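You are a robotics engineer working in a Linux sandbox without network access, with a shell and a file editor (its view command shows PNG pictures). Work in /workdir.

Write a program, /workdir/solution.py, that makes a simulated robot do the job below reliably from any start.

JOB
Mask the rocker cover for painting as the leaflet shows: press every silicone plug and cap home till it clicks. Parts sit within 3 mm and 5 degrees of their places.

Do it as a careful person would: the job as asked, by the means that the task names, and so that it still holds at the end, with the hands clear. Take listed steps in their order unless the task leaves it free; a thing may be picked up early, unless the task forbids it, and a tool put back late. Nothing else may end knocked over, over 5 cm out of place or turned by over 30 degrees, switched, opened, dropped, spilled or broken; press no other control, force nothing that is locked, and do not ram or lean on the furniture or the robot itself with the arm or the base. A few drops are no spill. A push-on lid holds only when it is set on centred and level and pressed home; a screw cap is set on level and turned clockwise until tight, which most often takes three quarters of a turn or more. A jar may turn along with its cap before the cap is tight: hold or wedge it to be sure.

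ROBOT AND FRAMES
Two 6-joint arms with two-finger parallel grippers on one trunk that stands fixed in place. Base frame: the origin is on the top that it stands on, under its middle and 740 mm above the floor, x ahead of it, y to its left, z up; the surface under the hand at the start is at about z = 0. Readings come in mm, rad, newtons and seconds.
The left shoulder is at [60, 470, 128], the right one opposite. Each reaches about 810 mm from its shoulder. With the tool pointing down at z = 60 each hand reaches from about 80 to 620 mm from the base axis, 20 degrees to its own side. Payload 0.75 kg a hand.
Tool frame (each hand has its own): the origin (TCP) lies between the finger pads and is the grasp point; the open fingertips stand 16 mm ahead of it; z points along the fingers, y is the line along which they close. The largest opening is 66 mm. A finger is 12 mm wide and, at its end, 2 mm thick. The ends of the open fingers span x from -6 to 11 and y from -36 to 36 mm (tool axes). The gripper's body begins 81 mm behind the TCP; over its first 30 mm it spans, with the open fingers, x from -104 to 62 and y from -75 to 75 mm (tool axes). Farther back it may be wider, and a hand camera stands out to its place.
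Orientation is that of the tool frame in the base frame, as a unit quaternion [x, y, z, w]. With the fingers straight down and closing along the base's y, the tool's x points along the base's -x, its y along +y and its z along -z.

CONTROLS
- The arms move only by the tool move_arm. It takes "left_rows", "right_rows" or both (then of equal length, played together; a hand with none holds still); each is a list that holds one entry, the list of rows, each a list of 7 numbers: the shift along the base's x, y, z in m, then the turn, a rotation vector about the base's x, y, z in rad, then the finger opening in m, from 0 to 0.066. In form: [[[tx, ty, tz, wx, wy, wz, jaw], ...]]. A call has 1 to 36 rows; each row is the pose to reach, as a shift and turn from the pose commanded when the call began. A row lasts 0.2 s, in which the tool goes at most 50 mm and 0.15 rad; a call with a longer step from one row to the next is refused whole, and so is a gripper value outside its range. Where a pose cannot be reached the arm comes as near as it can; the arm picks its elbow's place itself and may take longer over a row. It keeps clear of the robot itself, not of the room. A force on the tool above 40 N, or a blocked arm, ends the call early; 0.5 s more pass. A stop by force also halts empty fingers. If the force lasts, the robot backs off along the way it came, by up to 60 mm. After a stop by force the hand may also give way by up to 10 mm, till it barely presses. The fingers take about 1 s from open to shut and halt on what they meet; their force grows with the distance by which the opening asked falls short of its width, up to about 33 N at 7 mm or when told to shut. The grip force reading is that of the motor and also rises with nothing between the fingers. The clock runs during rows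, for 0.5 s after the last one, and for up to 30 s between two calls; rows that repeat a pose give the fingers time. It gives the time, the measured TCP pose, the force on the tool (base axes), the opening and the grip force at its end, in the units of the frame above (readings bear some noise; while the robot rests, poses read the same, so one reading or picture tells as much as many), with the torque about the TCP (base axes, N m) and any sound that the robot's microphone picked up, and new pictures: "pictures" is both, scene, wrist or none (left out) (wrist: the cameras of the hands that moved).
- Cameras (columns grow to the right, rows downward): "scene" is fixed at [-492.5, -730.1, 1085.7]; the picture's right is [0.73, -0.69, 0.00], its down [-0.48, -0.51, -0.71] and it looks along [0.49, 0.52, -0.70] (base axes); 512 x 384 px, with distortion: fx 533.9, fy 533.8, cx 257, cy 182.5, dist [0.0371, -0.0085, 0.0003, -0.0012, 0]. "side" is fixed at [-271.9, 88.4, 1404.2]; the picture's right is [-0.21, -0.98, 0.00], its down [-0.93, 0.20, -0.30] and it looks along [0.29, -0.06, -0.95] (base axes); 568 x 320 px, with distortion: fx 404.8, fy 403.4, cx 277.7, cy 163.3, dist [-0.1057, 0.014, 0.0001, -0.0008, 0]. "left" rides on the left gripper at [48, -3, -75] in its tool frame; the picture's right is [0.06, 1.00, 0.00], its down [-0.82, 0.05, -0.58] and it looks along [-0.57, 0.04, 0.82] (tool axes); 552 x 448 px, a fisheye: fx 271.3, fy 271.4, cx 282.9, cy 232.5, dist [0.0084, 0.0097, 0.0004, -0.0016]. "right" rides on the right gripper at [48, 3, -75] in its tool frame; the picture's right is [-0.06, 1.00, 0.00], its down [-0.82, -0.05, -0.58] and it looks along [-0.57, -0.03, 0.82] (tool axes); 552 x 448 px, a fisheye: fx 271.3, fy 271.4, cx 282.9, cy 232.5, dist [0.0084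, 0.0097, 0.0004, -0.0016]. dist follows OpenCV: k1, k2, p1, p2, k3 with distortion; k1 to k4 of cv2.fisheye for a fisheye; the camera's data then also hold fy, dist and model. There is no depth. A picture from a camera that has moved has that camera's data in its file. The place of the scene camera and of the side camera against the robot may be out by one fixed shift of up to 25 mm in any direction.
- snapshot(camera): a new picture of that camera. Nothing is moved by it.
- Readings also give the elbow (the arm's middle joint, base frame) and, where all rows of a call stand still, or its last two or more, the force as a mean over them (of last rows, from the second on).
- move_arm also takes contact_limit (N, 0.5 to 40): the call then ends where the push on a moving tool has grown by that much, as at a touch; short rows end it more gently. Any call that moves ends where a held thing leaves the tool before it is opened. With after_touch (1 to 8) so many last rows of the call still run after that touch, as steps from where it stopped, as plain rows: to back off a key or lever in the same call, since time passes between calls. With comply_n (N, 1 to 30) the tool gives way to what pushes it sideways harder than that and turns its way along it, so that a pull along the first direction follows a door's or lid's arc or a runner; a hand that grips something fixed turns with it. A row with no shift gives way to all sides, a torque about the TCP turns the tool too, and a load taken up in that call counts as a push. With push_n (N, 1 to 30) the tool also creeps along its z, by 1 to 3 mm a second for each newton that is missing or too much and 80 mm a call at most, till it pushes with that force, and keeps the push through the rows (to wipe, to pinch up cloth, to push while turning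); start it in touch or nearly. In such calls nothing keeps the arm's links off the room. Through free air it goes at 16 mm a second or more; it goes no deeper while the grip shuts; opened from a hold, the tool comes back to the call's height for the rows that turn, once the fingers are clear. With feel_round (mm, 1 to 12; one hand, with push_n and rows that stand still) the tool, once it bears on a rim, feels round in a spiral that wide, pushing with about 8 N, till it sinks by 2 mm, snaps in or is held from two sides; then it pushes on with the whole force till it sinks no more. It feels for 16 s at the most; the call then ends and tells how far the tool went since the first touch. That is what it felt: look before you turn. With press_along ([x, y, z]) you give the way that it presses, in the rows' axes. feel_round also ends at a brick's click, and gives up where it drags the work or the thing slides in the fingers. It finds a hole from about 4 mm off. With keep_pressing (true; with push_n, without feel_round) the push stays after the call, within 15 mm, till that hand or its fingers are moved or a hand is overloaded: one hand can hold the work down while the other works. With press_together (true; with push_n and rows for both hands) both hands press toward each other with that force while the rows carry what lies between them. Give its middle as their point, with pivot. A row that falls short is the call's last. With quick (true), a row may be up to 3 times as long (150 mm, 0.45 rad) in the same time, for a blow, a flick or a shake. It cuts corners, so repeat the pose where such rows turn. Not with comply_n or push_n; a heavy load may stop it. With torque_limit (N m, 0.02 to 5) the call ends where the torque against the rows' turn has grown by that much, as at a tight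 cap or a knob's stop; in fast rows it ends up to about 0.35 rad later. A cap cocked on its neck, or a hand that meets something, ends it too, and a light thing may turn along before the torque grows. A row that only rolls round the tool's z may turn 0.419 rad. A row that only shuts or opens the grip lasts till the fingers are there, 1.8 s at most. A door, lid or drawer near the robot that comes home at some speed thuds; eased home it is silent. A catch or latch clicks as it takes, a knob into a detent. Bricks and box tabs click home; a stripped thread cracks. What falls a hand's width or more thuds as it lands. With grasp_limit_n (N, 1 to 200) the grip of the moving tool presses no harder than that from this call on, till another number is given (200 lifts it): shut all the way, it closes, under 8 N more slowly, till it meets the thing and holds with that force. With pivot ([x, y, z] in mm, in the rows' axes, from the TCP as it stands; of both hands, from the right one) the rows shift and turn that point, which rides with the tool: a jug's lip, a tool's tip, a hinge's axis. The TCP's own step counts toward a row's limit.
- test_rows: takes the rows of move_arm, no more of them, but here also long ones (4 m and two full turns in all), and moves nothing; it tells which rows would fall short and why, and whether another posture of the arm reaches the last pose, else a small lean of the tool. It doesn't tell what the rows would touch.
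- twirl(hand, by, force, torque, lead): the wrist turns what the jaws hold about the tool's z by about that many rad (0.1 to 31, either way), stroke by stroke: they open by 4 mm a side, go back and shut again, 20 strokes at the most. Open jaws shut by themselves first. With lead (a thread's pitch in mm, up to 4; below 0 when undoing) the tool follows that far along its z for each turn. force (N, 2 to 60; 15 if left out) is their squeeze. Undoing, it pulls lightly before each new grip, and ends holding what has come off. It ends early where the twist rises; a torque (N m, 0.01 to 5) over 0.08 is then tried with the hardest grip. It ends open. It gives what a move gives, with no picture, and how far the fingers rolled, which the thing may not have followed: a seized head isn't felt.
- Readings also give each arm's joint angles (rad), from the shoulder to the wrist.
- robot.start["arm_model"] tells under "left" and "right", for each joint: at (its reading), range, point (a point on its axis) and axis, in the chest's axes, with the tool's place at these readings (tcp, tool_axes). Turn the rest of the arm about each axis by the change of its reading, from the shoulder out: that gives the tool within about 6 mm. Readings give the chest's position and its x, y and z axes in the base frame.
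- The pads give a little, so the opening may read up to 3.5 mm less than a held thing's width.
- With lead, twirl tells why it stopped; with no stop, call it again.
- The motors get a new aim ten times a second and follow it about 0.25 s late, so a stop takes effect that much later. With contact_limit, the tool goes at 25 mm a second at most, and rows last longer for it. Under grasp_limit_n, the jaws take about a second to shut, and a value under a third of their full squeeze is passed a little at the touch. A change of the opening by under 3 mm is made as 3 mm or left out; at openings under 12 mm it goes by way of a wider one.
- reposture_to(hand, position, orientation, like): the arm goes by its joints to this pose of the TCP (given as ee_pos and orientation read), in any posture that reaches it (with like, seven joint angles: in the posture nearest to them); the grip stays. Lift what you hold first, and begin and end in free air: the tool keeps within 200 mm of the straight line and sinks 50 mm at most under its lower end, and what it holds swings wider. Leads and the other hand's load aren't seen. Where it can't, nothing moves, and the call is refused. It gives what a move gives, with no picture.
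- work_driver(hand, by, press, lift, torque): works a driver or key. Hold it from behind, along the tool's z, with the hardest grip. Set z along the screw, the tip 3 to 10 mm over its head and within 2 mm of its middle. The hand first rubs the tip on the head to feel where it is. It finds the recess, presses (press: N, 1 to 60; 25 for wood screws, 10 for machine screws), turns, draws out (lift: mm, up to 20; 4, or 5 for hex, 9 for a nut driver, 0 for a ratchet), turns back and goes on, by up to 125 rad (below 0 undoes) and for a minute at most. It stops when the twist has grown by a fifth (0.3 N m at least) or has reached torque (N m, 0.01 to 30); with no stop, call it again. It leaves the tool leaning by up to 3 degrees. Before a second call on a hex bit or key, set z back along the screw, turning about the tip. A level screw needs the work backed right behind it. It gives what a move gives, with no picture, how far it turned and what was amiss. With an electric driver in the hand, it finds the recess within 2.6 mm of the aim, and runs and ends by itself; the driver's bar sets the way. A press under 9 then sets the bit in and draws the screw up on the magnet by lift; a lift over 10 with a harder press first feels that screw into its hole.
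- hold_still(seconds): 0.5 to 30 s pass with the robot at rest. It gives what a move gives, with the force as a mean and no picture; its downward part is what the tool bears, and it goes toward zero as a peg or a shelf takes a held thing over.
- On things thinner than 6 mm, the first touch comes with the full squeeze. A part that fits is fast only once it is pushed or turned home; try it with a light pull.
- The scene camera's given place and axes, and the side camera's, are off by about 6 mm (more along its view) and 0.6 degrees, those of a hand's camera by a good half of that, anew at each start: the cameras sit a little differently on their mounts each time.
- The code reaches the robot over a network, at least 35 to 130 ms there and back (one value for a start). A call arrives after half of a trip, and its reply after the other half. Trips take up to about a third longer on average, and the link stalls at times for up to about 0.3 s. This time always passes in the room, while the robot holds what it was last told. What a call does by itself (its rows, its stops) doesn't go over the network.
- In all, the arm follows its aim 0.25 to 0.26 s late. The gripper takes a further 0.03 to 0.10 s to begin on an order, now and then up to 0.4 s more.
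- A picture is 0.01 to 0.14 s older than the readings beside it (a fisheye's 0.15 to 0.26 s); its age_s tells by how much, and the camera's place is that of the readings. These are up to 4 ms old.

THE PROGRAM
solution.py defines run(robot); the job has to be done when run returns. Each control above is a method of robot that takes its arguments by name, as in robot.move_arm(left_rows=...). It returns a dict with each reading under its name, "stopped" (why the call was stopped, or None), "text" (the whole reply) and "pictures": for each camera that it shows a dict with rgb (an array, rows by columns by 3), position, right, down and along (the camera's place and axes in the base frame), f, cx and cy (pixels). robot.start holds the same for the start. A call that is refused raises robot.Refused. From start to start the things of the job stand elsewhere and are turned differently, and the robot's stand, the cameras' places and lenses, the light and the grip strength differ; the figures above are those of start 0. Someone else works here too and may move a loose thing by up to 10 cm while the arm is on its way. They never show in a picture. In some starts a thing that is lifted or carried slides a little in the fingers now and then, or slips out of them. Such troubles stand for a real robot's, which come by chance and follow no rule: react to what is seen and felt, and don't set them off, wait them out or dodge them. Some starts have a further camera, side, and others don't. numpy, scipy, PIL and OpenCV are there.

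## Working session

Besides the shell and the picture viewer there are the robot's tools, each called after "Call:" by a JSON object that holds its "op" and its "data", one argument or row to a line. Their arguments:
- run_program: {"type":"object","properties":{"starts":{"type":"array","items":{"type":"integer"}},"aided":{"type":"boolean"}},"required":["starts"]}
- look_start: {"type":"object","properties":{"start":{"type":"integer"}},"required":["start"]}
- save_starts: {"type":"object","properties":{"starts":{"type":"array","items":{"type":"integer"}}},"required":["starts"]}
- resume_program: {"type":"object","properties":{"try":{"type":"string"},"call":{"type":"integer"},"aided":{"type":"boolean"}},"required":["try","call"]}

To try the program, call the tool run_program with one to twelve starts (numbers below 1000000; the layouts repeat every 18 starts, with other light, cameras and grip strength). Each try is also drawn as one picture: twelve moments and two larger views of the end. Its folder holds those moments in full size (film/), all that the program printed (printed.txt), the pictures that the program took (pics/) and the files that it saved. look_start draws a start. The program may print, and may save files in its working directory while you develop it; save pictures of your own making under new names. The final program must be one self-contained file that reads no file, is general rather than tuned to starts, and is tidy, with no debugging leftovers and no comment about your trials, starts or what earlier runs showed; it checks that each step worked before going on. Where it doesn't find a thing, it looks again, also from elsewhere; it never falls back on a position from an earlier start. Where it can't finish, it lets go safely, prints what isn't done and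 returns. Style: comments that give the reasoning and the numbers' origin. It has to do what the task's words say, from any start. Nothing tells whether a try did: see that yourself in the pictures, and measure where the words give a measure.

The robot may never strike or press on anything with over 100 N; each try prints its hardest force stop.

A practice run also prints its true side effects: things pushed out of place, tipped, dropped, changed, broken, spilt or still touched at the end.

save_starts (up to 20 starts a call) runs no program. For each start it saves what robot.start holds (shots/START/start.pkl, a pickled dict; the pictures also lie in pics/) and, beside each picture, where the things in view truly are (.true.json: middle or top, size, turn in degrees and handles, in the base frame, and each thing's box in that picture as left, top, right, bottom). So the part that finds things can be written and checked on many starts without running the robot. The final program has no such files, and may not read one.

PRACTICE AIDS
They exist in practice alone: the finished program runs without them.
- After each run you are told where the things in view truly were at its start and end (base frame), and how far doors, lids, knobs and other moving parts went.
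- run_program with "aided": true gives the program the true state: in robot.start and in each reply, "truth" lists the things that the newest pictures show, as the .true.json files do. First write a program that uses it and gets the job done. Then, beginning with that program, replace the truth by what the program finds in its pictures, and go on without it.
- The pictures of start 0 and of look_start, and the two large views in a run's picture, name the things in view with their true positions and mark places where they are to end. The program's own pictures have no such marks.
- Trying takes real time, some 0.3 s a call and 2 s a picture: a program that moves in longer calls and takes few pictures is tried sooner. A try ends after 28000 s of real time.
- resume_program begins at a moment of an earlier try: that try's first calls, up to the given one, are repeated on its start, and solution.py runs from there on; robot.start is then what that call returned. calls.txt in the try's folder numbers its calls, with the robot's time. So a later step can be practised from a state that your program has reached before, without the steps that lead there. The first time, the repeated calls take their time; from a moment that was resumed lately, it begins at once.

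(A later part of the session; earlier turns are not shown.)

```bash
cd /workdir; ls src dev | head -100; wc -l src/*.py; cat src/a_base.py src/b_kin.py
```

```text
dev:
b1.py
b2.py
b3.py
ba0.py
ba1.py
ba2.py
ba7.pkl
ba7b.pkl
bf.pkl
cov0.py
e1.py
e10.py
e11.py
e12.py
e13.py
e14.py
e15.py
e16.py
e17.py
e18.py
e19.py
e1v.py
e2.py
e20.py
e21.py
e2v.py
e3.py
e3v.py
e4.py
e5.py
e6.py
e7.py
e8.py
e9.py
ev.sh
explib.py
f1.py
f2.py
f3.py
f4.py
fing0.py
fing1.py
fing2.py
fr0.py
g1.py
g2.py
g3.py
g4.py
geo.py
h1.py
h2.py
h3.py
h4.py
h5.py
h6.py
k1.py
k2.py
k3.py
kin0.py
kin1.py
lib.py
lib2.py
m1.py
m2.py
m3.py
m4.py
m5.py
mk.sh
mont.py
mr.sh
notes.sh
o1.py
o2.py
o3.py
o4.py
o5.py
o6.py
o7.py
o8.py
own.pkl
p1.py
p2.py
p3.py
p4.py
p5.py
p6.py
p7.py
p8.py
pr.sh
q1.py
q10.py
q2.py
q3.py
q4.py
q5.py
q6.py
q7.py
q8.py
q9.py
   132 src/a_base.py
   150 src/b_kin.py
   202 src/c_view.py
   167 src/d_cover.py
   164 src/e_arm.py
   161 src/f_world.py
   109 src/g_things.py
   211 src/h_parts.py
    38 src/i_look.py
   148 src/j_grip.py
   295 src/k_job.py
   523 src/l_job.py
  2300 total
import itertools
from dataclasses import dataclass, replace
from functools import cached_property

import cv2
import numpy as np
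from scipy.linalg import block_diag
from scipy.optimize import linear_sum_assignment
from scipy.spatial import cKDTree
from scipy.spatial.transform import Rotation

# ---------------------------------------------------------------------------
# The things of the job.  Lengths are in mm.  All places are given in the
# cover's frame: origin under its middle on the bench, x away from the robot,
# y to the left (toward the filler neck), z up.  The sizes were measured in
# calibrated close pictures.
# ---------------------------------------------------------------------------
UP = np.array([0.0, 0.0, 1.0])


@dataclass(frozen=True, eq=False)
class Kind:
    """A sort of part, and the places on the cover that take it."""
    name: str
    cap: bool          # a cap goes over a pin, a plug into a bore
    length: float
    r_tip: float       # radius of the end that goes first
    r_top: float       # radius of the end that is pressed on
    chamfer: float     # of that top end
    hue: tuple         # range of its hue in degrees, and its least saturation
    tint: tuple        # weights of R, G, B that set its colour off from the bench
    r_fit: float       # radius of the bore or of the pin
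    r_boss: float      # radius of the boss round the bore, or of the pad under the pin
    z_boss: float      # height of that boss or pad
    z_mouth: float     # height at which part and place meet: the bore's rim, the pin's end
    z_home: float      # height of the part's tip once it is home
    places: tuple


YELLOW = Kind("yellow filler plug", False, 31.6, 13.6, 18.5, 0.9, (41, 68, 0.47), (0.3, 0.8, -1.5),
              16.0, 20.5, 55.5, 55.5, 44.0, ((-44, 120),))
RED = Kind("red well plug", False, 31.6, 9.5, 14.4, 0.9, (-20, 12, 0.40), (1.0, -1.6, 0.2),
           12.0, 16.5, 55.3, 55.3, 44.0, ((0, 80), (0, 0), (0, -80)))
BLUE = Kind("blue thread plug", False, 29.5, 3.5, 7.7, 1.2, (205, 240, 0.33), (-1.0, -0.3, 1.1),
            5.4, 10.0, 54.4, 54.4, 44.0, ((0, -132), (-48, -120), (-48, -40), (-48, 40)))
ORANGE = Kind("orange stub cap", True, 26.0, 9.1, 9.1, 2.3, (14, 40, 0.55), (1.2, -0.4, -1.6),
              5.55, 10.1, 46.4, 67.0, 47.0, ((48, -85), (48, -130)))
GREEN = Kind("green stud cap", True, 23.4, 5.9, 5.9, 1.8, (85, 155, 0.25), (-1.1, 1.5, -0.4),
             2.75, 7.1, 46.4, 64.0, 47.0, ((50, 122), (4, 134), (48, 45), (48, -35)))
KINDS = (YELLOW, RED, BLUE, ORANGE, GREEN)      # the order of the leaflet's steps 2 to 6
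PLACES = [(kind, xy) for kind in KINDS for xy in kind.places]
FLANGE = np.array([86.0, 170.0, 4.5])           # half width, half length, height
DECK = np.array([73.0, 157.0, 46.0])            # the same of the cover's raised body


# ---------------------------------------------------------------------------
# Small geometry
# ---------------------------------------------------------------------------
def unit(v):
    return v / (np.linalg.norm(v, axis=-1, keepdims=True) + 1e-12)


def turn(rotvec):
    return Rotation.from_rotvec(rotvec).as_matrix()


def turn_between(R_to, R_from):
    """Rotation vector, in the outer frame, that takes R_from to R_to."""
    return Rotation.from_matrix(R_to @ np.swapaxes(R_from, -1, -2)).as_rotvec()


def about(axis, angle):
    """Rotations by the given angles about the x (0), y (1) or z (2) axis."""
    c, s = np.cos(angle), np.sin(angle)
    i, j = (axis + 1) % 3, (axis + 2) % 3
    R = np.zeros(np.shape(angle) + (3, 3))
    R[..., axis, axis] = 1
    R[..., i, i] = R[..., j, j] = c
    R[..., j, i], R[..., i, j] = s, -s
    return R


def apply(R, v):
    return np.einsum("...ij,...j->...i", R, v)


def across(axis):
    """Two unit vectors square to the axis and to each other."""
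    u = unit(np.cross(axis, np.eye(3)[np.argmin(np.abs(axis))]))
    return u, np.cross(axis, u)


def corners(low, high):
    return np.array(list(itertools.product(*zip(low, high))), float)


def circle(centre, radius, count=16):
    a = np.arange(count) * 2 * np.pi / count
    return np.asarray(centre, float) + radius * np.c_[np.cos(a), np.sin(a), 0 * a]


def placed(points, R, p):
    """Points given in a moving frame, for one pose of it or for each of many."""
    return points @ np.swapaxes(R, -1, -2) + p[..., None, :]


def hand_axes(heading, lean):
    """Tool axes of a hand whose camera looks toward `heading`.  With no lean the
    fingers point straight down; a positive lean swings them toward the heading,
    which lowers the camera, and a negative one lowers the bracket opposite."""
    return about(2, heading) @ about(1, np.pi - lean)


def gauss_newton(residual, x, steps, delta=1e-4):
    """Least squares.  `residual` gives (values, their robust scales); a value
    beyond its scale counts ever less.  Returns x and its information matrix."""
    x = np.array(x, float)
    for _ in range(steps):
        r, scale = residual(x)
        jac = np.stack([(residual(x + e)[0] - r) / delta for e in np.eye(len(x)) * delta], 1)
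        w = 1 / (1 + (r / scale) ** 2)
        info = jac.T @ (jac * w[:, None])
        x -= np.linalg.solve(info + 1e-9 * np.eye(len(x)), jac.T @ (w * r))
    return x, info


def with_prior(values, scale, prior):
    """Joins measured residuals and prior ones, which are never discounted."""
    return (np.r_[values, prior],
            np.r_[np.broadcast_to(scale, len(values)), np.full(len(prior), np.inf)])


# ---------------------------------------------------------------------------
# Kinematics and their calibration
# ---------------------------------------------------------------------------
JOINTS = [0, 1, 3, 4, 5, 6]        # of the seven readings, the third is no joint
JOINT_AXES = (2, 1, 1, 2, 1, 2)    # with the arm straight up: z, y, y, z, y, z


class Linkage:
    """One arm as its motors read it, in the robot's base frame.  The angles are
    signed so that both arms have the same formulas."""

    def __init__(self, model, chest):
        R, t, axes, points = np.eye(3), np.array(chest, float), [], []
        for j in JOINTS:                                   # unwind the model to all zeros
            axis, point = unit(np.array(model["axis"][j])), np.array(model["point"][j])
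            axes.append(R @ axis)
            points.append(R @ point + t)
            back = turn(-model["at"][j] * axis)
            t, R = t + R @ (point - back @ point), R @ back
        self.sign = np.sign([a[k] for a, k in zip(axes, JOINT_AXES)])
        self.limits = np.sort(np.array(model["range"])[JOINTS] * self.sign[:, None], 1)
        self.shoulder = points[1]
        self.upper = (points[2] - points[1]) * [1, 0, 1]
        self.fore = points[4][2] - points[2][2]
        self.hand = (R @ model["tcp"] + t)[2] - points[4][2]

    def chain(self, th):
        """Tool axes, TCP, and each joint's axis and a point on it."""
        R, axes, frames = np.eye(3), [], []
        for j, k in enumerate(JOINT_AXES):
            R = R @ about(k, th[..., j])
            axes.append(R[..., k])
            frames.append(R)
        shoulder = np.broadcast_to(self.shoulder, axes[0].shape)
        elbow = shoulder + frames[1] @ self.upper
        wrist = elbow + frames[2][..., 2] * self.fore
        points = [shoulder, shoulder, elbow, wrist, wrist, wrist]
        return R, wrist + R[..., 2] * self.hand, np.stack(axes, -2), np.stack(points, -2)

    def pose(self, th):
        return self.chain(th)[:2]

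    def jacobian(self, th, point=(0, 0, 0)):
        """Shift (mm) of a point of the tool, and the tool's turn, per radian of each joint."""
        R, p, axes, points = self.chain(th)
        return np.r_[np.cross(axes, p + R @ np.array(point, float) - points).T, axes.T]

    def angles(self, R, p):
        """Joint angles for a pose, elbow up and wrist bent down; NaN beyond reach."""
        w = p - R[..., 2] * self.hand - self.shoulder
        upper, crank = np.linalg.norm(self.upper), np.arctan2(self.upper[0], self.upper[2])
        out = np.hypot(w[..., 0], w[..., 1])
        cos = (out ** 2 + w[..., 2] ** 2 - upper ** 2 - self.fore ** 2) / (2 * upper * self.fore)
        bend = np.arccos(np.where(np.abs(cos) < 1, cos, np.nan))
        th0 = np.arctan2(w[..., 1], w[..., 0])
        th1 = (np.arctan2(out, w[..., 2]) - crank
               - np.arctan2(self.fore * np.sin(bend), upper + self.fore * np.cos(bend)))
        th2 = bend + crank
        W = np.swapaxes(about(2, th0) @ about(1, th1 + th2), -1, -2) @ R
        return np.stack([th0, th1, th2, np.arctan2(W[..., 1, 2], W[..., 0, 2]),
                         np.arccos(np.clip(W[..., 2, 2], -1, 1)),
                         np.arctan2(W[..., 2, 1], -W[..., 2, 0])], -1)

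    def weight_torque(self, th):
        """Torque of the arm's own weight at each joint, N m, from rough link masses."""
        R, p, axes, points = self.chain(th)
        shoulder, elbow, wrist = points[..., 1, :], points[..., 2, :], points[..., 4, :]
        masses = ((0.8, 0.25 * shoulder + 0.75 * elbow, 2), (1.1, 0.5 * (elbow + wrist), 3),
                  (1.0, p + R @ np.array([-15.0, 0, -120]), 6))
        torque = np.zeros(th.shape)
        for kg, centre, joints in masses:
            moment = np.cross(centre[..., None, :] - points, -9.81e-3 * kg * UP)
            torque[..., :joints] += (moment * axes).sum(-1)[..., :joints]
        return torque


class Calibration:
    """Where the tool truly is, in the cover's frame, for given joint readings.

    The readings are degrees off, but in an orderly way: each joint has a zero
    error and bends under weight, and the arm's foot stands somewhere relative to
    the cover.  Every picture that shows the cover refines these numbers."""

    # Prior spreads: zero errors (rad), bending (rad per N m), the foot's turn (rad)
    # and shift (mm), and what the fingers' outline leaves open of the camera's mount.
    SPREAD = np.r_[[0.05] * 6, 1e-6, 0.002, 0.004, 0.015, 0.015, 1e-6,
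                   0.008, 0.008, 0.2, 200, 200, 4, [0.003] * 3, [0.3] * 3]
    # What this model cannot explain in one picture (play in the gears): rad, mm.
    SLACK = np.r_[[0.003] * 3, [0.6] * 3]

    def __init__(self, linkage):
        self.linkage = linkage
        self.x = np.zeros(len(self.SPREAD))
        self.mount = None          # the camera's axes and place in the tool frame
        self.sightings = []

    def tool(self, th, x=None):
        x = (self.x if x is None else x) * self.SPREAD
        R, p = self.linkage.pose(th + x[:6] + x[6:12] * self.linkage.weight_torque(th))
        foot = turn(x[12:15])
        return foot @ R, (p - self.linkage.shoulder) @ foot.T + self.linkage.shoulder + x[15:18]

    def shoulder(self):
        return self.linkage.shoulder + (self.x * self.SPREAD)[15:18]

    def elbow(self, th):
        return self.linkage.chain(th)[3][..., 2, :] - self.linkage.shoulder + self.shoulder()

    def elbow_side(self, th):
        """The y of the elbow housing's left rear corner.  Seen from above, the housing is
        94 mm wide and begins 15 mm behind the upper arm's end."""
        x = self.x * self.SPREAD
        heading, out = th[..., 0] + x[0] + x[14], self.linkage.upper[2] * np.sin(th[..., 1] + x[1]) - 15
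        return self.shoulder()[1] + out * np.sin(heading) + 47 * np.cos(heading)

    def camera_in_tool(self, x=None):
        x = (self.x if x is None else x) * self.SPREAD
        return turn(x[18:21]) @ self.mount[0], self.mount[1] + x[21:24]

    def camera(self, th, x=None):
        (R, p), (Rm, pm) = self.tool(th, x), self.camera_in_tool(x)
        return R @ Rm, p + R @ pm

    def angles(self, R, p):
        """The joint readings at which the tool is truly at this pose."""
        x = self.x * self.SPREAD
        foot, shoulder = turn(x[12:15]), self.linkage.shoulder
        th = self.linkage.angles(foot.T @ R, (p - x[15:18] - shoulder) @ foot + shoulder) - x[:6]
        return th - x[6:12] * self.linkage.weight_torque(th)

    def stand_with(self, other):
        """Both arms stand on one base, so the other's foot is a first guess at this one's."""
        self.x[12:18] = other.x[12:18]
        arm_to_arm = self.linkage.shoulder - other.linkage.shoulder
        self.x[15:18] += (turn((other.x * self.SPREAD)[12:15]) @ arm_to_arm - arm_to_arm) / self.SPREAD[15:18]

    def add(self, th, R, p, covariance):
        whiten = np.linalg.cholesky(np.linalg.inv(covariance + np.diag(self.SLACK ** 2))).T
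        self.sightings.append((th, R, p, whiten))
        th, R, p, whiten = map(np.array, zip(*self.sightings))

        def residual(x):
            Rc, pc = self.camera(th, x)
            return with_prior(apply(whiten, np.c_[turn_between(Rc, R), pc - p]).ravel(), 4.0, x)

        if len(self.sightings) == 1:       # the first one tells where the cover is at all
            self.x[15:17] += (p[0] - self.camera(th[0])[1])[:2] / self.SPREAD[15:17]
        self.x = gauss_newton(residual, self.x, 8 if len(th) < 8 else 2)[0]
```

```bash
cd /workdir; cat src/e_arm.py src/f_world.py
```

```text
# ---------------------------------------------------------------------------
# Moving an arm
# ---------------------------------------------------------------------------
# How hard each joint pulls toward its aim, N m per rad, measured by pressing on the bench.
STIFFNESS = np.array([115.0, 170.0, 350.0, 25.0, 57.0, 10.0])
JAW_OPEN = 66.0
# Limits of the squeeze in N.  The full one flattens a hollow cap so that its pin won't go in.
GENTLE_GRIP, FULL_GRIP = 6, 200
PAD = np.array([2.0, 0.0, 13.0])       # the point between the pads' ends at which parts are held
FINGERTIP = np.array([6.0, 0.0, 17.5])     # the lowest edge of the shut fingers when they lean a little


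class Arm:
    """Moves one arm along paths of joint readings.  Every move leads each joint by
    its friction and ends by taking that lead back, so that the arm stops where it
    should, doesn't creep, and needs no record of what it was told before."""

    def __init__(self, robot, side):
        self.robot, self.side = robot, side
        self.linkage = Linkage(robot.start["arm_model"][side], robot.start["chest position"])
        self.calibration = Calibration(self.linkage)
        self.clicked = False       # whether a part has been heard to snap home
        self.jaw_aim = JAW_OPEN
        self.wall_y = np.inf       # where the room's side wall is, if this arm can reach it
        self.gains = 1.0           # its camera's white balance
        self.setbacks = []         # postures in which something went wrong
        self.read(robot.start)

    def read(self, reply):
        self.reply = reply
        self.th = np.array(reply[f"{self.side}_joint angles"])[JOINTS] * self.linkage.sign
        self.jaw = reply[f"{self.side}_grip_width"]
        self.clicked |= "snap" in reply["text"]
        if f"{self.side} upper arm leant" in reply["text"]:
            self.wall_y -= 5

    def holding(self):
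        return self.jaw_aim == 0 and self.jaw > 4 and "left the tool" not in (self.reply.get("stopped") or "")

    def pose(self):
        return self.calibration.tool(self.th)

    def band(self, th):
        """How far (rad) friction keeps each joint behind its aim, whichever way it turns.
        Measured by swinging the joints to and fro; the shoulder's grows with the weight it bears."""
        return np.hypot([1.2, 10.5, 4.5, 2.3, 2.7, 0.8], [0, 1.7, 0, 0, 0, 0] * self.linkage.weight_torque(th)) / 1000

    def strides(self, path):
        """The length of each step in mm, a turn counting as 300 mm a radian."""
        R, p = self.linkage.pose(path)
        return np.maximum(np.linalg.norm(np.diff(p, axis=0), axis=1), 300 * np.linalg.norm(turn_between(R[1:], R[:-1]), axis=1))

    def cut_up(self, path, step):
        """Points along the path, at most `step` apart."""
        fine = np.concatenate([np.linspace(a, b, 12, endpoint=False) for a, b in zip(path, path[1:])] + [path[-1:]])
        way = np.r_[0, np.cumsum(self.strides(fine) + 1e-6)]
        at = np.linspace(0, way[-1], int(way[-1] / step) + 2)
        return np.stack([np.interp(at, way, joint) for joint in fine.T], 1)

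    def rows(self, aims, origin):
        (R0, p0), (R, p) = self.linkage.pose(origin), self.linkage.pose(np.array(aims))
        turns = turn_between(R, R0)
        for k in range(1, len(turns)):                  # past half a turn, go on the same way round
            beyond = turns[k] - 2 * np.pi * unit(turns[k])
            turns[k] = min(turns[k], beyond, key=lambda t: np.linalg.norm(t - turns[k - 1]))
        rows = np.c_[(p - p0) / 1000, turns, np.full(len(p), self.jaw_aim / 1000)]
        return {f"{self.side}_rows": [rows.tolist()]}

    def can_reach(self, path):
        return "every row is in reach" in self.robot.test_rows(**self.rows(path, self.th))["text"]

    def play(self, aims, origin=None, picture=False, **options):
        """Sends joint aims as rows, 20 to a call so that no call turns by over 180 degrees."""
        origin = self.th if origin is None else origin
        aims = np.vstack([origin, aims])
        long = np.flatnonzero(self.strides(aims) > 40)       # a row may go 50 mm and 0.15 rad
        aims = np.insert(aims, long + 1, (aims[long] + aims[long + 1]) / 2, 0)[1:]
        for k in range(0, len(aims), 20):
            chunk = aims[k:k + 20]
            if picture and k + 20 >= len(aims):
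                options["pictures"] = "wrist"
            try:
                self.read(self.robot.move_arm(**self.rows(chunk, origin), **options))
            except self.robot.Refused as refusal:
                raise Trouble(f"a move was refused: {refusal}")
            if self.reply["stopped"] or "out of reach" in self.reply["text"]:
                return False
            origin = chunk[-1]
        return True

    def move(self, path, step=30.0, hold=2, picture=False):
        path = self.cut_up(np.vstack([self.th, path]), step)
        aims = path[1:] + self.band(path[1:]) * np.clip(np.diff(path, axis=0) * len(path) / 1.5e-3, -1, 1)
        if not self.play([*aims, *[aims[-1]] * hold, path[-1]], picture=picture):
            if "left the tool" not in (self.reply["stopped"] or ""):
                self.setbacks.append(path[-1])
            raise Trouble(f"the {self.side} arm was held up: {self.reply['stopped'] or 'out of reach'}")

    def line(self, R, p):
        """Postures along the straight way to a pose."""
        R0, p0 = self.pose()
        t = np.linspace(0, 1, int(np.linalg.norm(p - p0) / 10) + 2)[1:, None]
        path = self.calibration.angles(turn(t * turn_between(R, R0)) @ R0, p0 + t * (p - p0))
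        if not np.isfinite(path).all():
            raise Trouble(f"the {self.side} arm cannot reach")
        return path

    def miss(self, R, p, point=PAD):
        """How far a point of the tool is from where it would be in that pose."""
        R0, p0 = self.pose()
        return p + R @ point - p0 - R0 @ point

    def reach(self, R, p, point=PAD, tolerance=0.8, step=8.0):
        """Goes straight to a pose and corrects the miss, which is about a millimetre a move.
        A small sideways miss is taken out by the wrist, which has the least friction.
        Returns False if something under the hand keeps it from getting there."""
        self.move(self.line(R, p), step)
        short = 0
        for _ in range(4):
            miss = self.miss(R, p, point)
            LOG_MISS(self, R, p, point)
            short = short + 1 if miss[2] < -3 else 0
            if short == 2:
                return False
            if np.linalg.norm(miss[:2]) > 2 or abs(miss[2]) > 2 * tolerance + 0.5:
                self.move(self.line(R, p))
            elif np.linalg.norm(miss[:2]) > tolerance:
                jac = self.linkage.jacobian(self.th, point)[:, 3:]
                swing = np.linalg.lstsq(np.r_[jac[:2], 30 * jac[3:]], np.r_[miss[:2], 0, 0, 0], rcond=None)[0]
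                self.move([self.th + np.r_[0, 0, 0, swing]])
            else:
                break
        return True

    def grip(self, opening, force=FULL_GRIP):
        self.jaw_aim = min(opening, JAW_OPEN)
        self.play([self.th] * 2, grasp_limit_n=force)

    def press(self, R, p, point, pushes):
        """Goes down to this pose and pushes till a click is heard.  Returns False if the fingers slid on past it.
        Each push is a force (N, on top of what friction lets pass) and a shift sideways (x, y).
        The joints are springs, so each is led by the torque that a straight push asks of it;
        aiming the tool lower instead would skew the push and drag the cover.  Under the push
        a part tends to keel over, so each mm of sideways miss is met with 1.5 N more."""
        path = self.cut_up(np.vstack([self.th, self.line(R, p)]), 2.5)
        aims = path[1:] + self.band(path[1:]) * np.clip((path[-1] - path[0]) / 1.5e-3, -1, 1)
        to_world = self.pose()[0] @ self.linkage.pose(self.th)[0].T
        give = to_world @ self.linkage.jacobian(path[-1], point)[:3] / 1000 / STIFFNESS
        going, aim, aside = self.play(aims), aims[-1], np.zeros(2)
        goal = p
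        LOG_PRESS(self, 0, R, p, point)
        for force, *shift in pushes:
            miss = self.miss(R, goal, point)
            if self.clicked or not going or miss[2] > 3 or (miss[2] < -5 and force > 10):      # home, past it, or astray
                break
            aside, goal = np.clip(aside + 1.5 * miss[:2], -8, 8), p + [*shift, 0]
            lead = aims[-1] - path[-1] + np.r_[aside, -force] @ give
            ramp = np.linspace(aim, self.calibration.angles(R, goal) + lead, 4)[[1, 2, 3, 3]]
            going, aim = self.play(ramp, aim), ramp[-1]
            LOG_PRESS(self, fm([force, *shift, *aside]), R, p, point)
        borne = going and self.miss(R, p, point)[2] < 3
        if going:
            self.play(np.linspace(aim, self.th, 5)[1:], aim)
        return borne
# ---------------------------------------------------------------------------
# Room to move.  The cover and the boards slide at a few newtons, too little for
# a force stop, so every motion is checked against a map beforehand.
# ---------------------------------------------------------------------------
# The hand behind the fingers as boxes in the tool frame, from side pictures and from
# the data sheet: camera (two), finger rail, bracket opposite the camera (two), wrist.
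HAND_BOXES = (((20, -13, -98), (53, 13, -72)), ((20, -13, -98), (63, 13, -82)),
              ((-16, -76, -104), (16, 76, -75)),
              ((-106, -24, -140), (-20, 24, -97)), ((-85, -22, -97), (-60, 22, -87)),
              ((-35, -28, -225), (25, 28, -104)))
# A finger's cross-sections: z, then from x to x and from y to y (outward from its tip).
FINGER_SECTIONS = np.array([[17.5, -3.5, 7.5, 0, 2.2], [-35, -22, 18, 5, 25],
                            [-48, -27, 28, 6.5, 27], [-75, -22, 20, 6.5, 30]])
ARM_RADIUS = 30.0


def box_surface(low, high, spacing):
    axes = [np.linspace(a, b, int(np.ceil((b - a) / spacing)) + 1) for a, b in zip(low, high)]
    grid = np.stack(np.meshgrid(*axes), -1).reshape(-1, 3)
    return grid[((grid == low) | (grid == high)).any(1)]


def finger_surface():
    """Points on one finger, dense at its tip, where the obstacles are small."""
    points = []
    for z in (17.5, 15, 12, 8, 3, -3, -10, -18, -26, -35, -48, -62):
        x0, x1, y0, y1 = (np.interp(-z, -FINGER_SECTIONS[:, 0], c) for c in FINGER_SECTIONS.T[1:])
        ring = box_surface((x0, y0, z), (x1, y1, z), 2.8 + 0.15 * (17.5 - z))
        points.append(ring[np.isin(ring[:, 0], (x0, x1)) | np.isin(ring[:, 1], (y0, y1))])
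    return np.concatenate(points)


HAND_POINTS = np.concatenate([box_surface(low, high, 15) for low, high in HAND_BOXES])
FINGER_POINTS = finger_surface()


class Terrain:
    """The height of whatever stands on the bench, on a grid of 1 mm.  What is clear
    on such a map is also clear all the way up, so the hands come and go from above."""
    CORNER, CELLS = np.array([-480, -700]), np.array([1000, 1400])

    def __init__(self, solids):
        height = np.zeros(self.CELLS[::-1], np.float32)
        for points in sorted(solids, key=lambda s: s[:, 2].max()):
            outline = cv2.convexHull(np.round(points[:, :2] - self.CORNER).astype(np.int32))
            cv2.fillConvexPoly(height, outline, float(points[:, 2].max()))
        self.maps = {0: height}

    def height(self, points, margin=0):
        """The greatest height within `margin` mm of each point."""
        if margin not in self.maps:
            radius = min(margin, 4)
            disc = cv2.getStructuringElement(cv2.MORPH_ELLIPSE, (2 * radius + 1,) * 2)
            self.maps[margin] = cv2.dilate(self.maps[0], disc, iterations=margin // radius)
        cells = np.clip((points[..., :2] - self.CORNER + 0.5).astype(int), 0, self.CELLS - 1)
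        return self.maps[margin][cells[..., 1], cells[..., 0]]

    def gap(self, points, margin):
        return (points[..., 2] - self.height(points, margin)).min(-1)

    def finger_gap(self, R, p, jaw, margin):
        return self.gap(placed(np.concatenate(both_fingers(FINGER_POINTS, jaw), -2), R, p), margin)

    def hand_gap(self, R, p):
        return self.gap(placed(HAND_POINTS, R, p), 12)

    def forearm_gap(self, arm, th):
        R, p = arm.calibration.tool(th)
        wrist, t = p - R[..., 2] * arm.linkage.hand, np.linspace(0, 1, 8)[:, None]
        return self.gap(arm.calibration.elbow(th)[..., None, :] * t + wrist[..., None, :] * (1 - t), 44) - ARM_RADIUS

    def travel_gap(self, arm, th, margin=28):
        """Room under the whole arm beyond what a quick move needs: it strays by up
        to 15 mm, and a held part stands out up to 30 mm from the fingertips."""
        R, p = arm.calibration.tool(th)
        hand = np.concatenate([HAND_POINTS[::4], *both_fingers(FINGER_POINTS[::8], JAW_OPEN)])
        tips = placed(np.array([[x, y, 16.0] for x in (-8, 12) for y in (-25, 0, 25)]), R, p)
        return np.minimum.reduce([self.gap(placed(hand, R, p), margin) - 15, self.gap(tips, margin) - 45,
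                                  self.forearm_gap(arm, th) - 15, own_gap(arm, th, hand) - 3])


def own_gap(arm, th, points):
    """Room between points of the hand and the arm's own foot and upper arm, as the robot reckons
    it when it cuts a move short.  test_rows shows that it takes the foot for a drum of radius 121 mm
    and height 86 mm, with flats 107 mm to either side, and keeps 75 mm from the upper arm's axis."""
    points = placed(points, *arm.linkage.pose(th)) - arm.linkage.shoulder
    x, y, z = np.moveaxis(points, -1, 0)
    drum = np.maximum.reduce([np.hypot(x, y) - 121, np.abs(y) - 107, z + arm.linkage.shoulder[2] - 86])
    upper = (about(2, th[..., 0]) @ about(1, th[..., 1]))[..., None, :, 2]
    along = np.maximum(0, (points * upper).sum(-1, keepdims=True))
    return np.minimum(drum, np.linalg.norm(points - along * upper, axis=-1) - 75).min(-1)


def arm_solids(arm, th):
    """The hand and the links of an arm that is in the other's way."""
    R, p = arm.calibration.tool(th)
    fingers = np.concatenate(both_fingers(FINGER_POINTS, JAW_OPEN))
    solids = [placed(points, R, p) for points in [fingers] + [corners(*box) for box in HAND_BOXES]]
    joints = (p - R[:, 2] * arm.linkage.hand, arm.calibration.elbow(th), arm.calibration.shoulder())
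    for a, b in zip(joints, joints[1:]):
        solids.append(np.r_[circle(a, ARM_RADIUS), circle(b, ARM_RADIUS)] + ARM_RADIUS * UP)
    return solids


def strain(arm, th):
    """How awkward postures are: 0 for easy ones, infinite for those that won't do.
    Near a straight wrist or elbow, small errors of the aim swing the joints widely.
    The robot keeps its first joint within 1.34 rad of straight ahead on the inner side.
    An arm that folds up leans back, and its elbow must keep 25 mm from the side wall,
    on which a switch or a clipboard hangs at that height."""
    limits = arm.linkage.limits
    room = np.minimum(th - limits[:, 0], limits[:, 1] - th).min(-1) - 0.08
    wrist, elbow = th[..., 4] - 0.22, th[..., 2] - 0.5
    inward = 4 * (1.315 + np.sign(arm.linkage.shoulder[1]) * th[..., 0])
    wall = (arm.wall_y - 25 - arm.calibration.elbow_side(th)) / 25
    margins = (room, wrist, elbow, inward, wall)
    with np.errstate(invalid="ignore"):
        cost = sum(np.maximum(0, 1 - margin / 0.35) ** 2 for margin in margins)
        cost = cost + sum(2.5 * np.exp(-((th - setback) ** 2).sum(-1) / 0.35 ** 2) for setback in arm.setbacks)
        return np.where(np.minimum.reduce(margins) > 0, cost, np.inf)


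def way_up(arm, terrain, R, p):
    """Joint angles from this pose up to where the arm may travel, or None.  Close by the
    arm's foot, straight up would fold it too far; there the way slants outward after 20 mm."""
    heights = np.arange(0, 200, 10.0)[:, None]
    outward = np.maximum(0, heights - 20) * unit((p - arm.calibration.shoulder()) * [1, 1, 0])
    for slope in (0, 0.4, 0.8, 1.2):
        way = p + heights * UP + slope * outward
        th = arm.calibration.angles(R, way)
        good = np.isfinite(strain(arm, th))
        good[0] = True
        if slope:
            good[3:] &= np.minimum(terrain.finger_gap(R, way, 45.0, 8), terrain.hand_gap(R, way))[3:] > 3
        th = th[np.logical_and.accumulate(good)]
        free = np.flatnonzero(terrain.travel_gap(arm, th) > 2) if np.isfinite(th).all() else []
        if len(free):
            return th[:free[0] + 1]
    return None


def route(arm, terrain, start, goal):
    """A clear path between two postures, straight in the joints or by way of a third.
    Close by an end that is itself cramped, a narrower margin must do."""
    t, ends = np.linspace(0, 1, 20)[1:-1, None], np.array([start, goal])
    cramped, least = ends[terrain.travel_gap(arm, ends) < 3], min(0, terrain.travel_gap(arm, ends, 8).min() - 3)
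    random = np.random.default_rng(0)
    for spread in (0, 0.1, 0.2, 0.3, 0.5, 0.5, 0.7):
        noise = random.normal(0, spread, (60 if spread else 1, 6)) * [1, 1, 1, 0.7, 1, 1.5]
        vias = (start + goal) / 2 + noise - [0, spread, 0, 0, 0, 0]      # leaning back lifts the hand
        vias = vias[np.isfinite(strain(arm, vias))][:, None]
        if len(vias):
            paths = np.concatenate([start + t * (vias - start), vias, vias + t * (goal - vias)], 1)
            paths = paths[np.isfinite(strain(arm, paths[:, 3 + int(12 * spread):])).all(1)]     # it may begin strained
            gaps, by_end = terrain.travel_gap(arm, paths), (np.abs(paths[..., None, :] - cramped).max(-1) < 0.25).any(-1)
            gaps[by_end] = terrain.travel_gap(arm, paths[by_end], 8) - least
            clear = paths[gaps.min(1) >= 0]
            if len(clear):
                length = np.linalg.norm(np.diff(arm.linkage.pose(clear)[1], axis=1), axis=-1).sum(1)
                return np.array([clear[length.argmin(), len(t)], goal])
    return None
```

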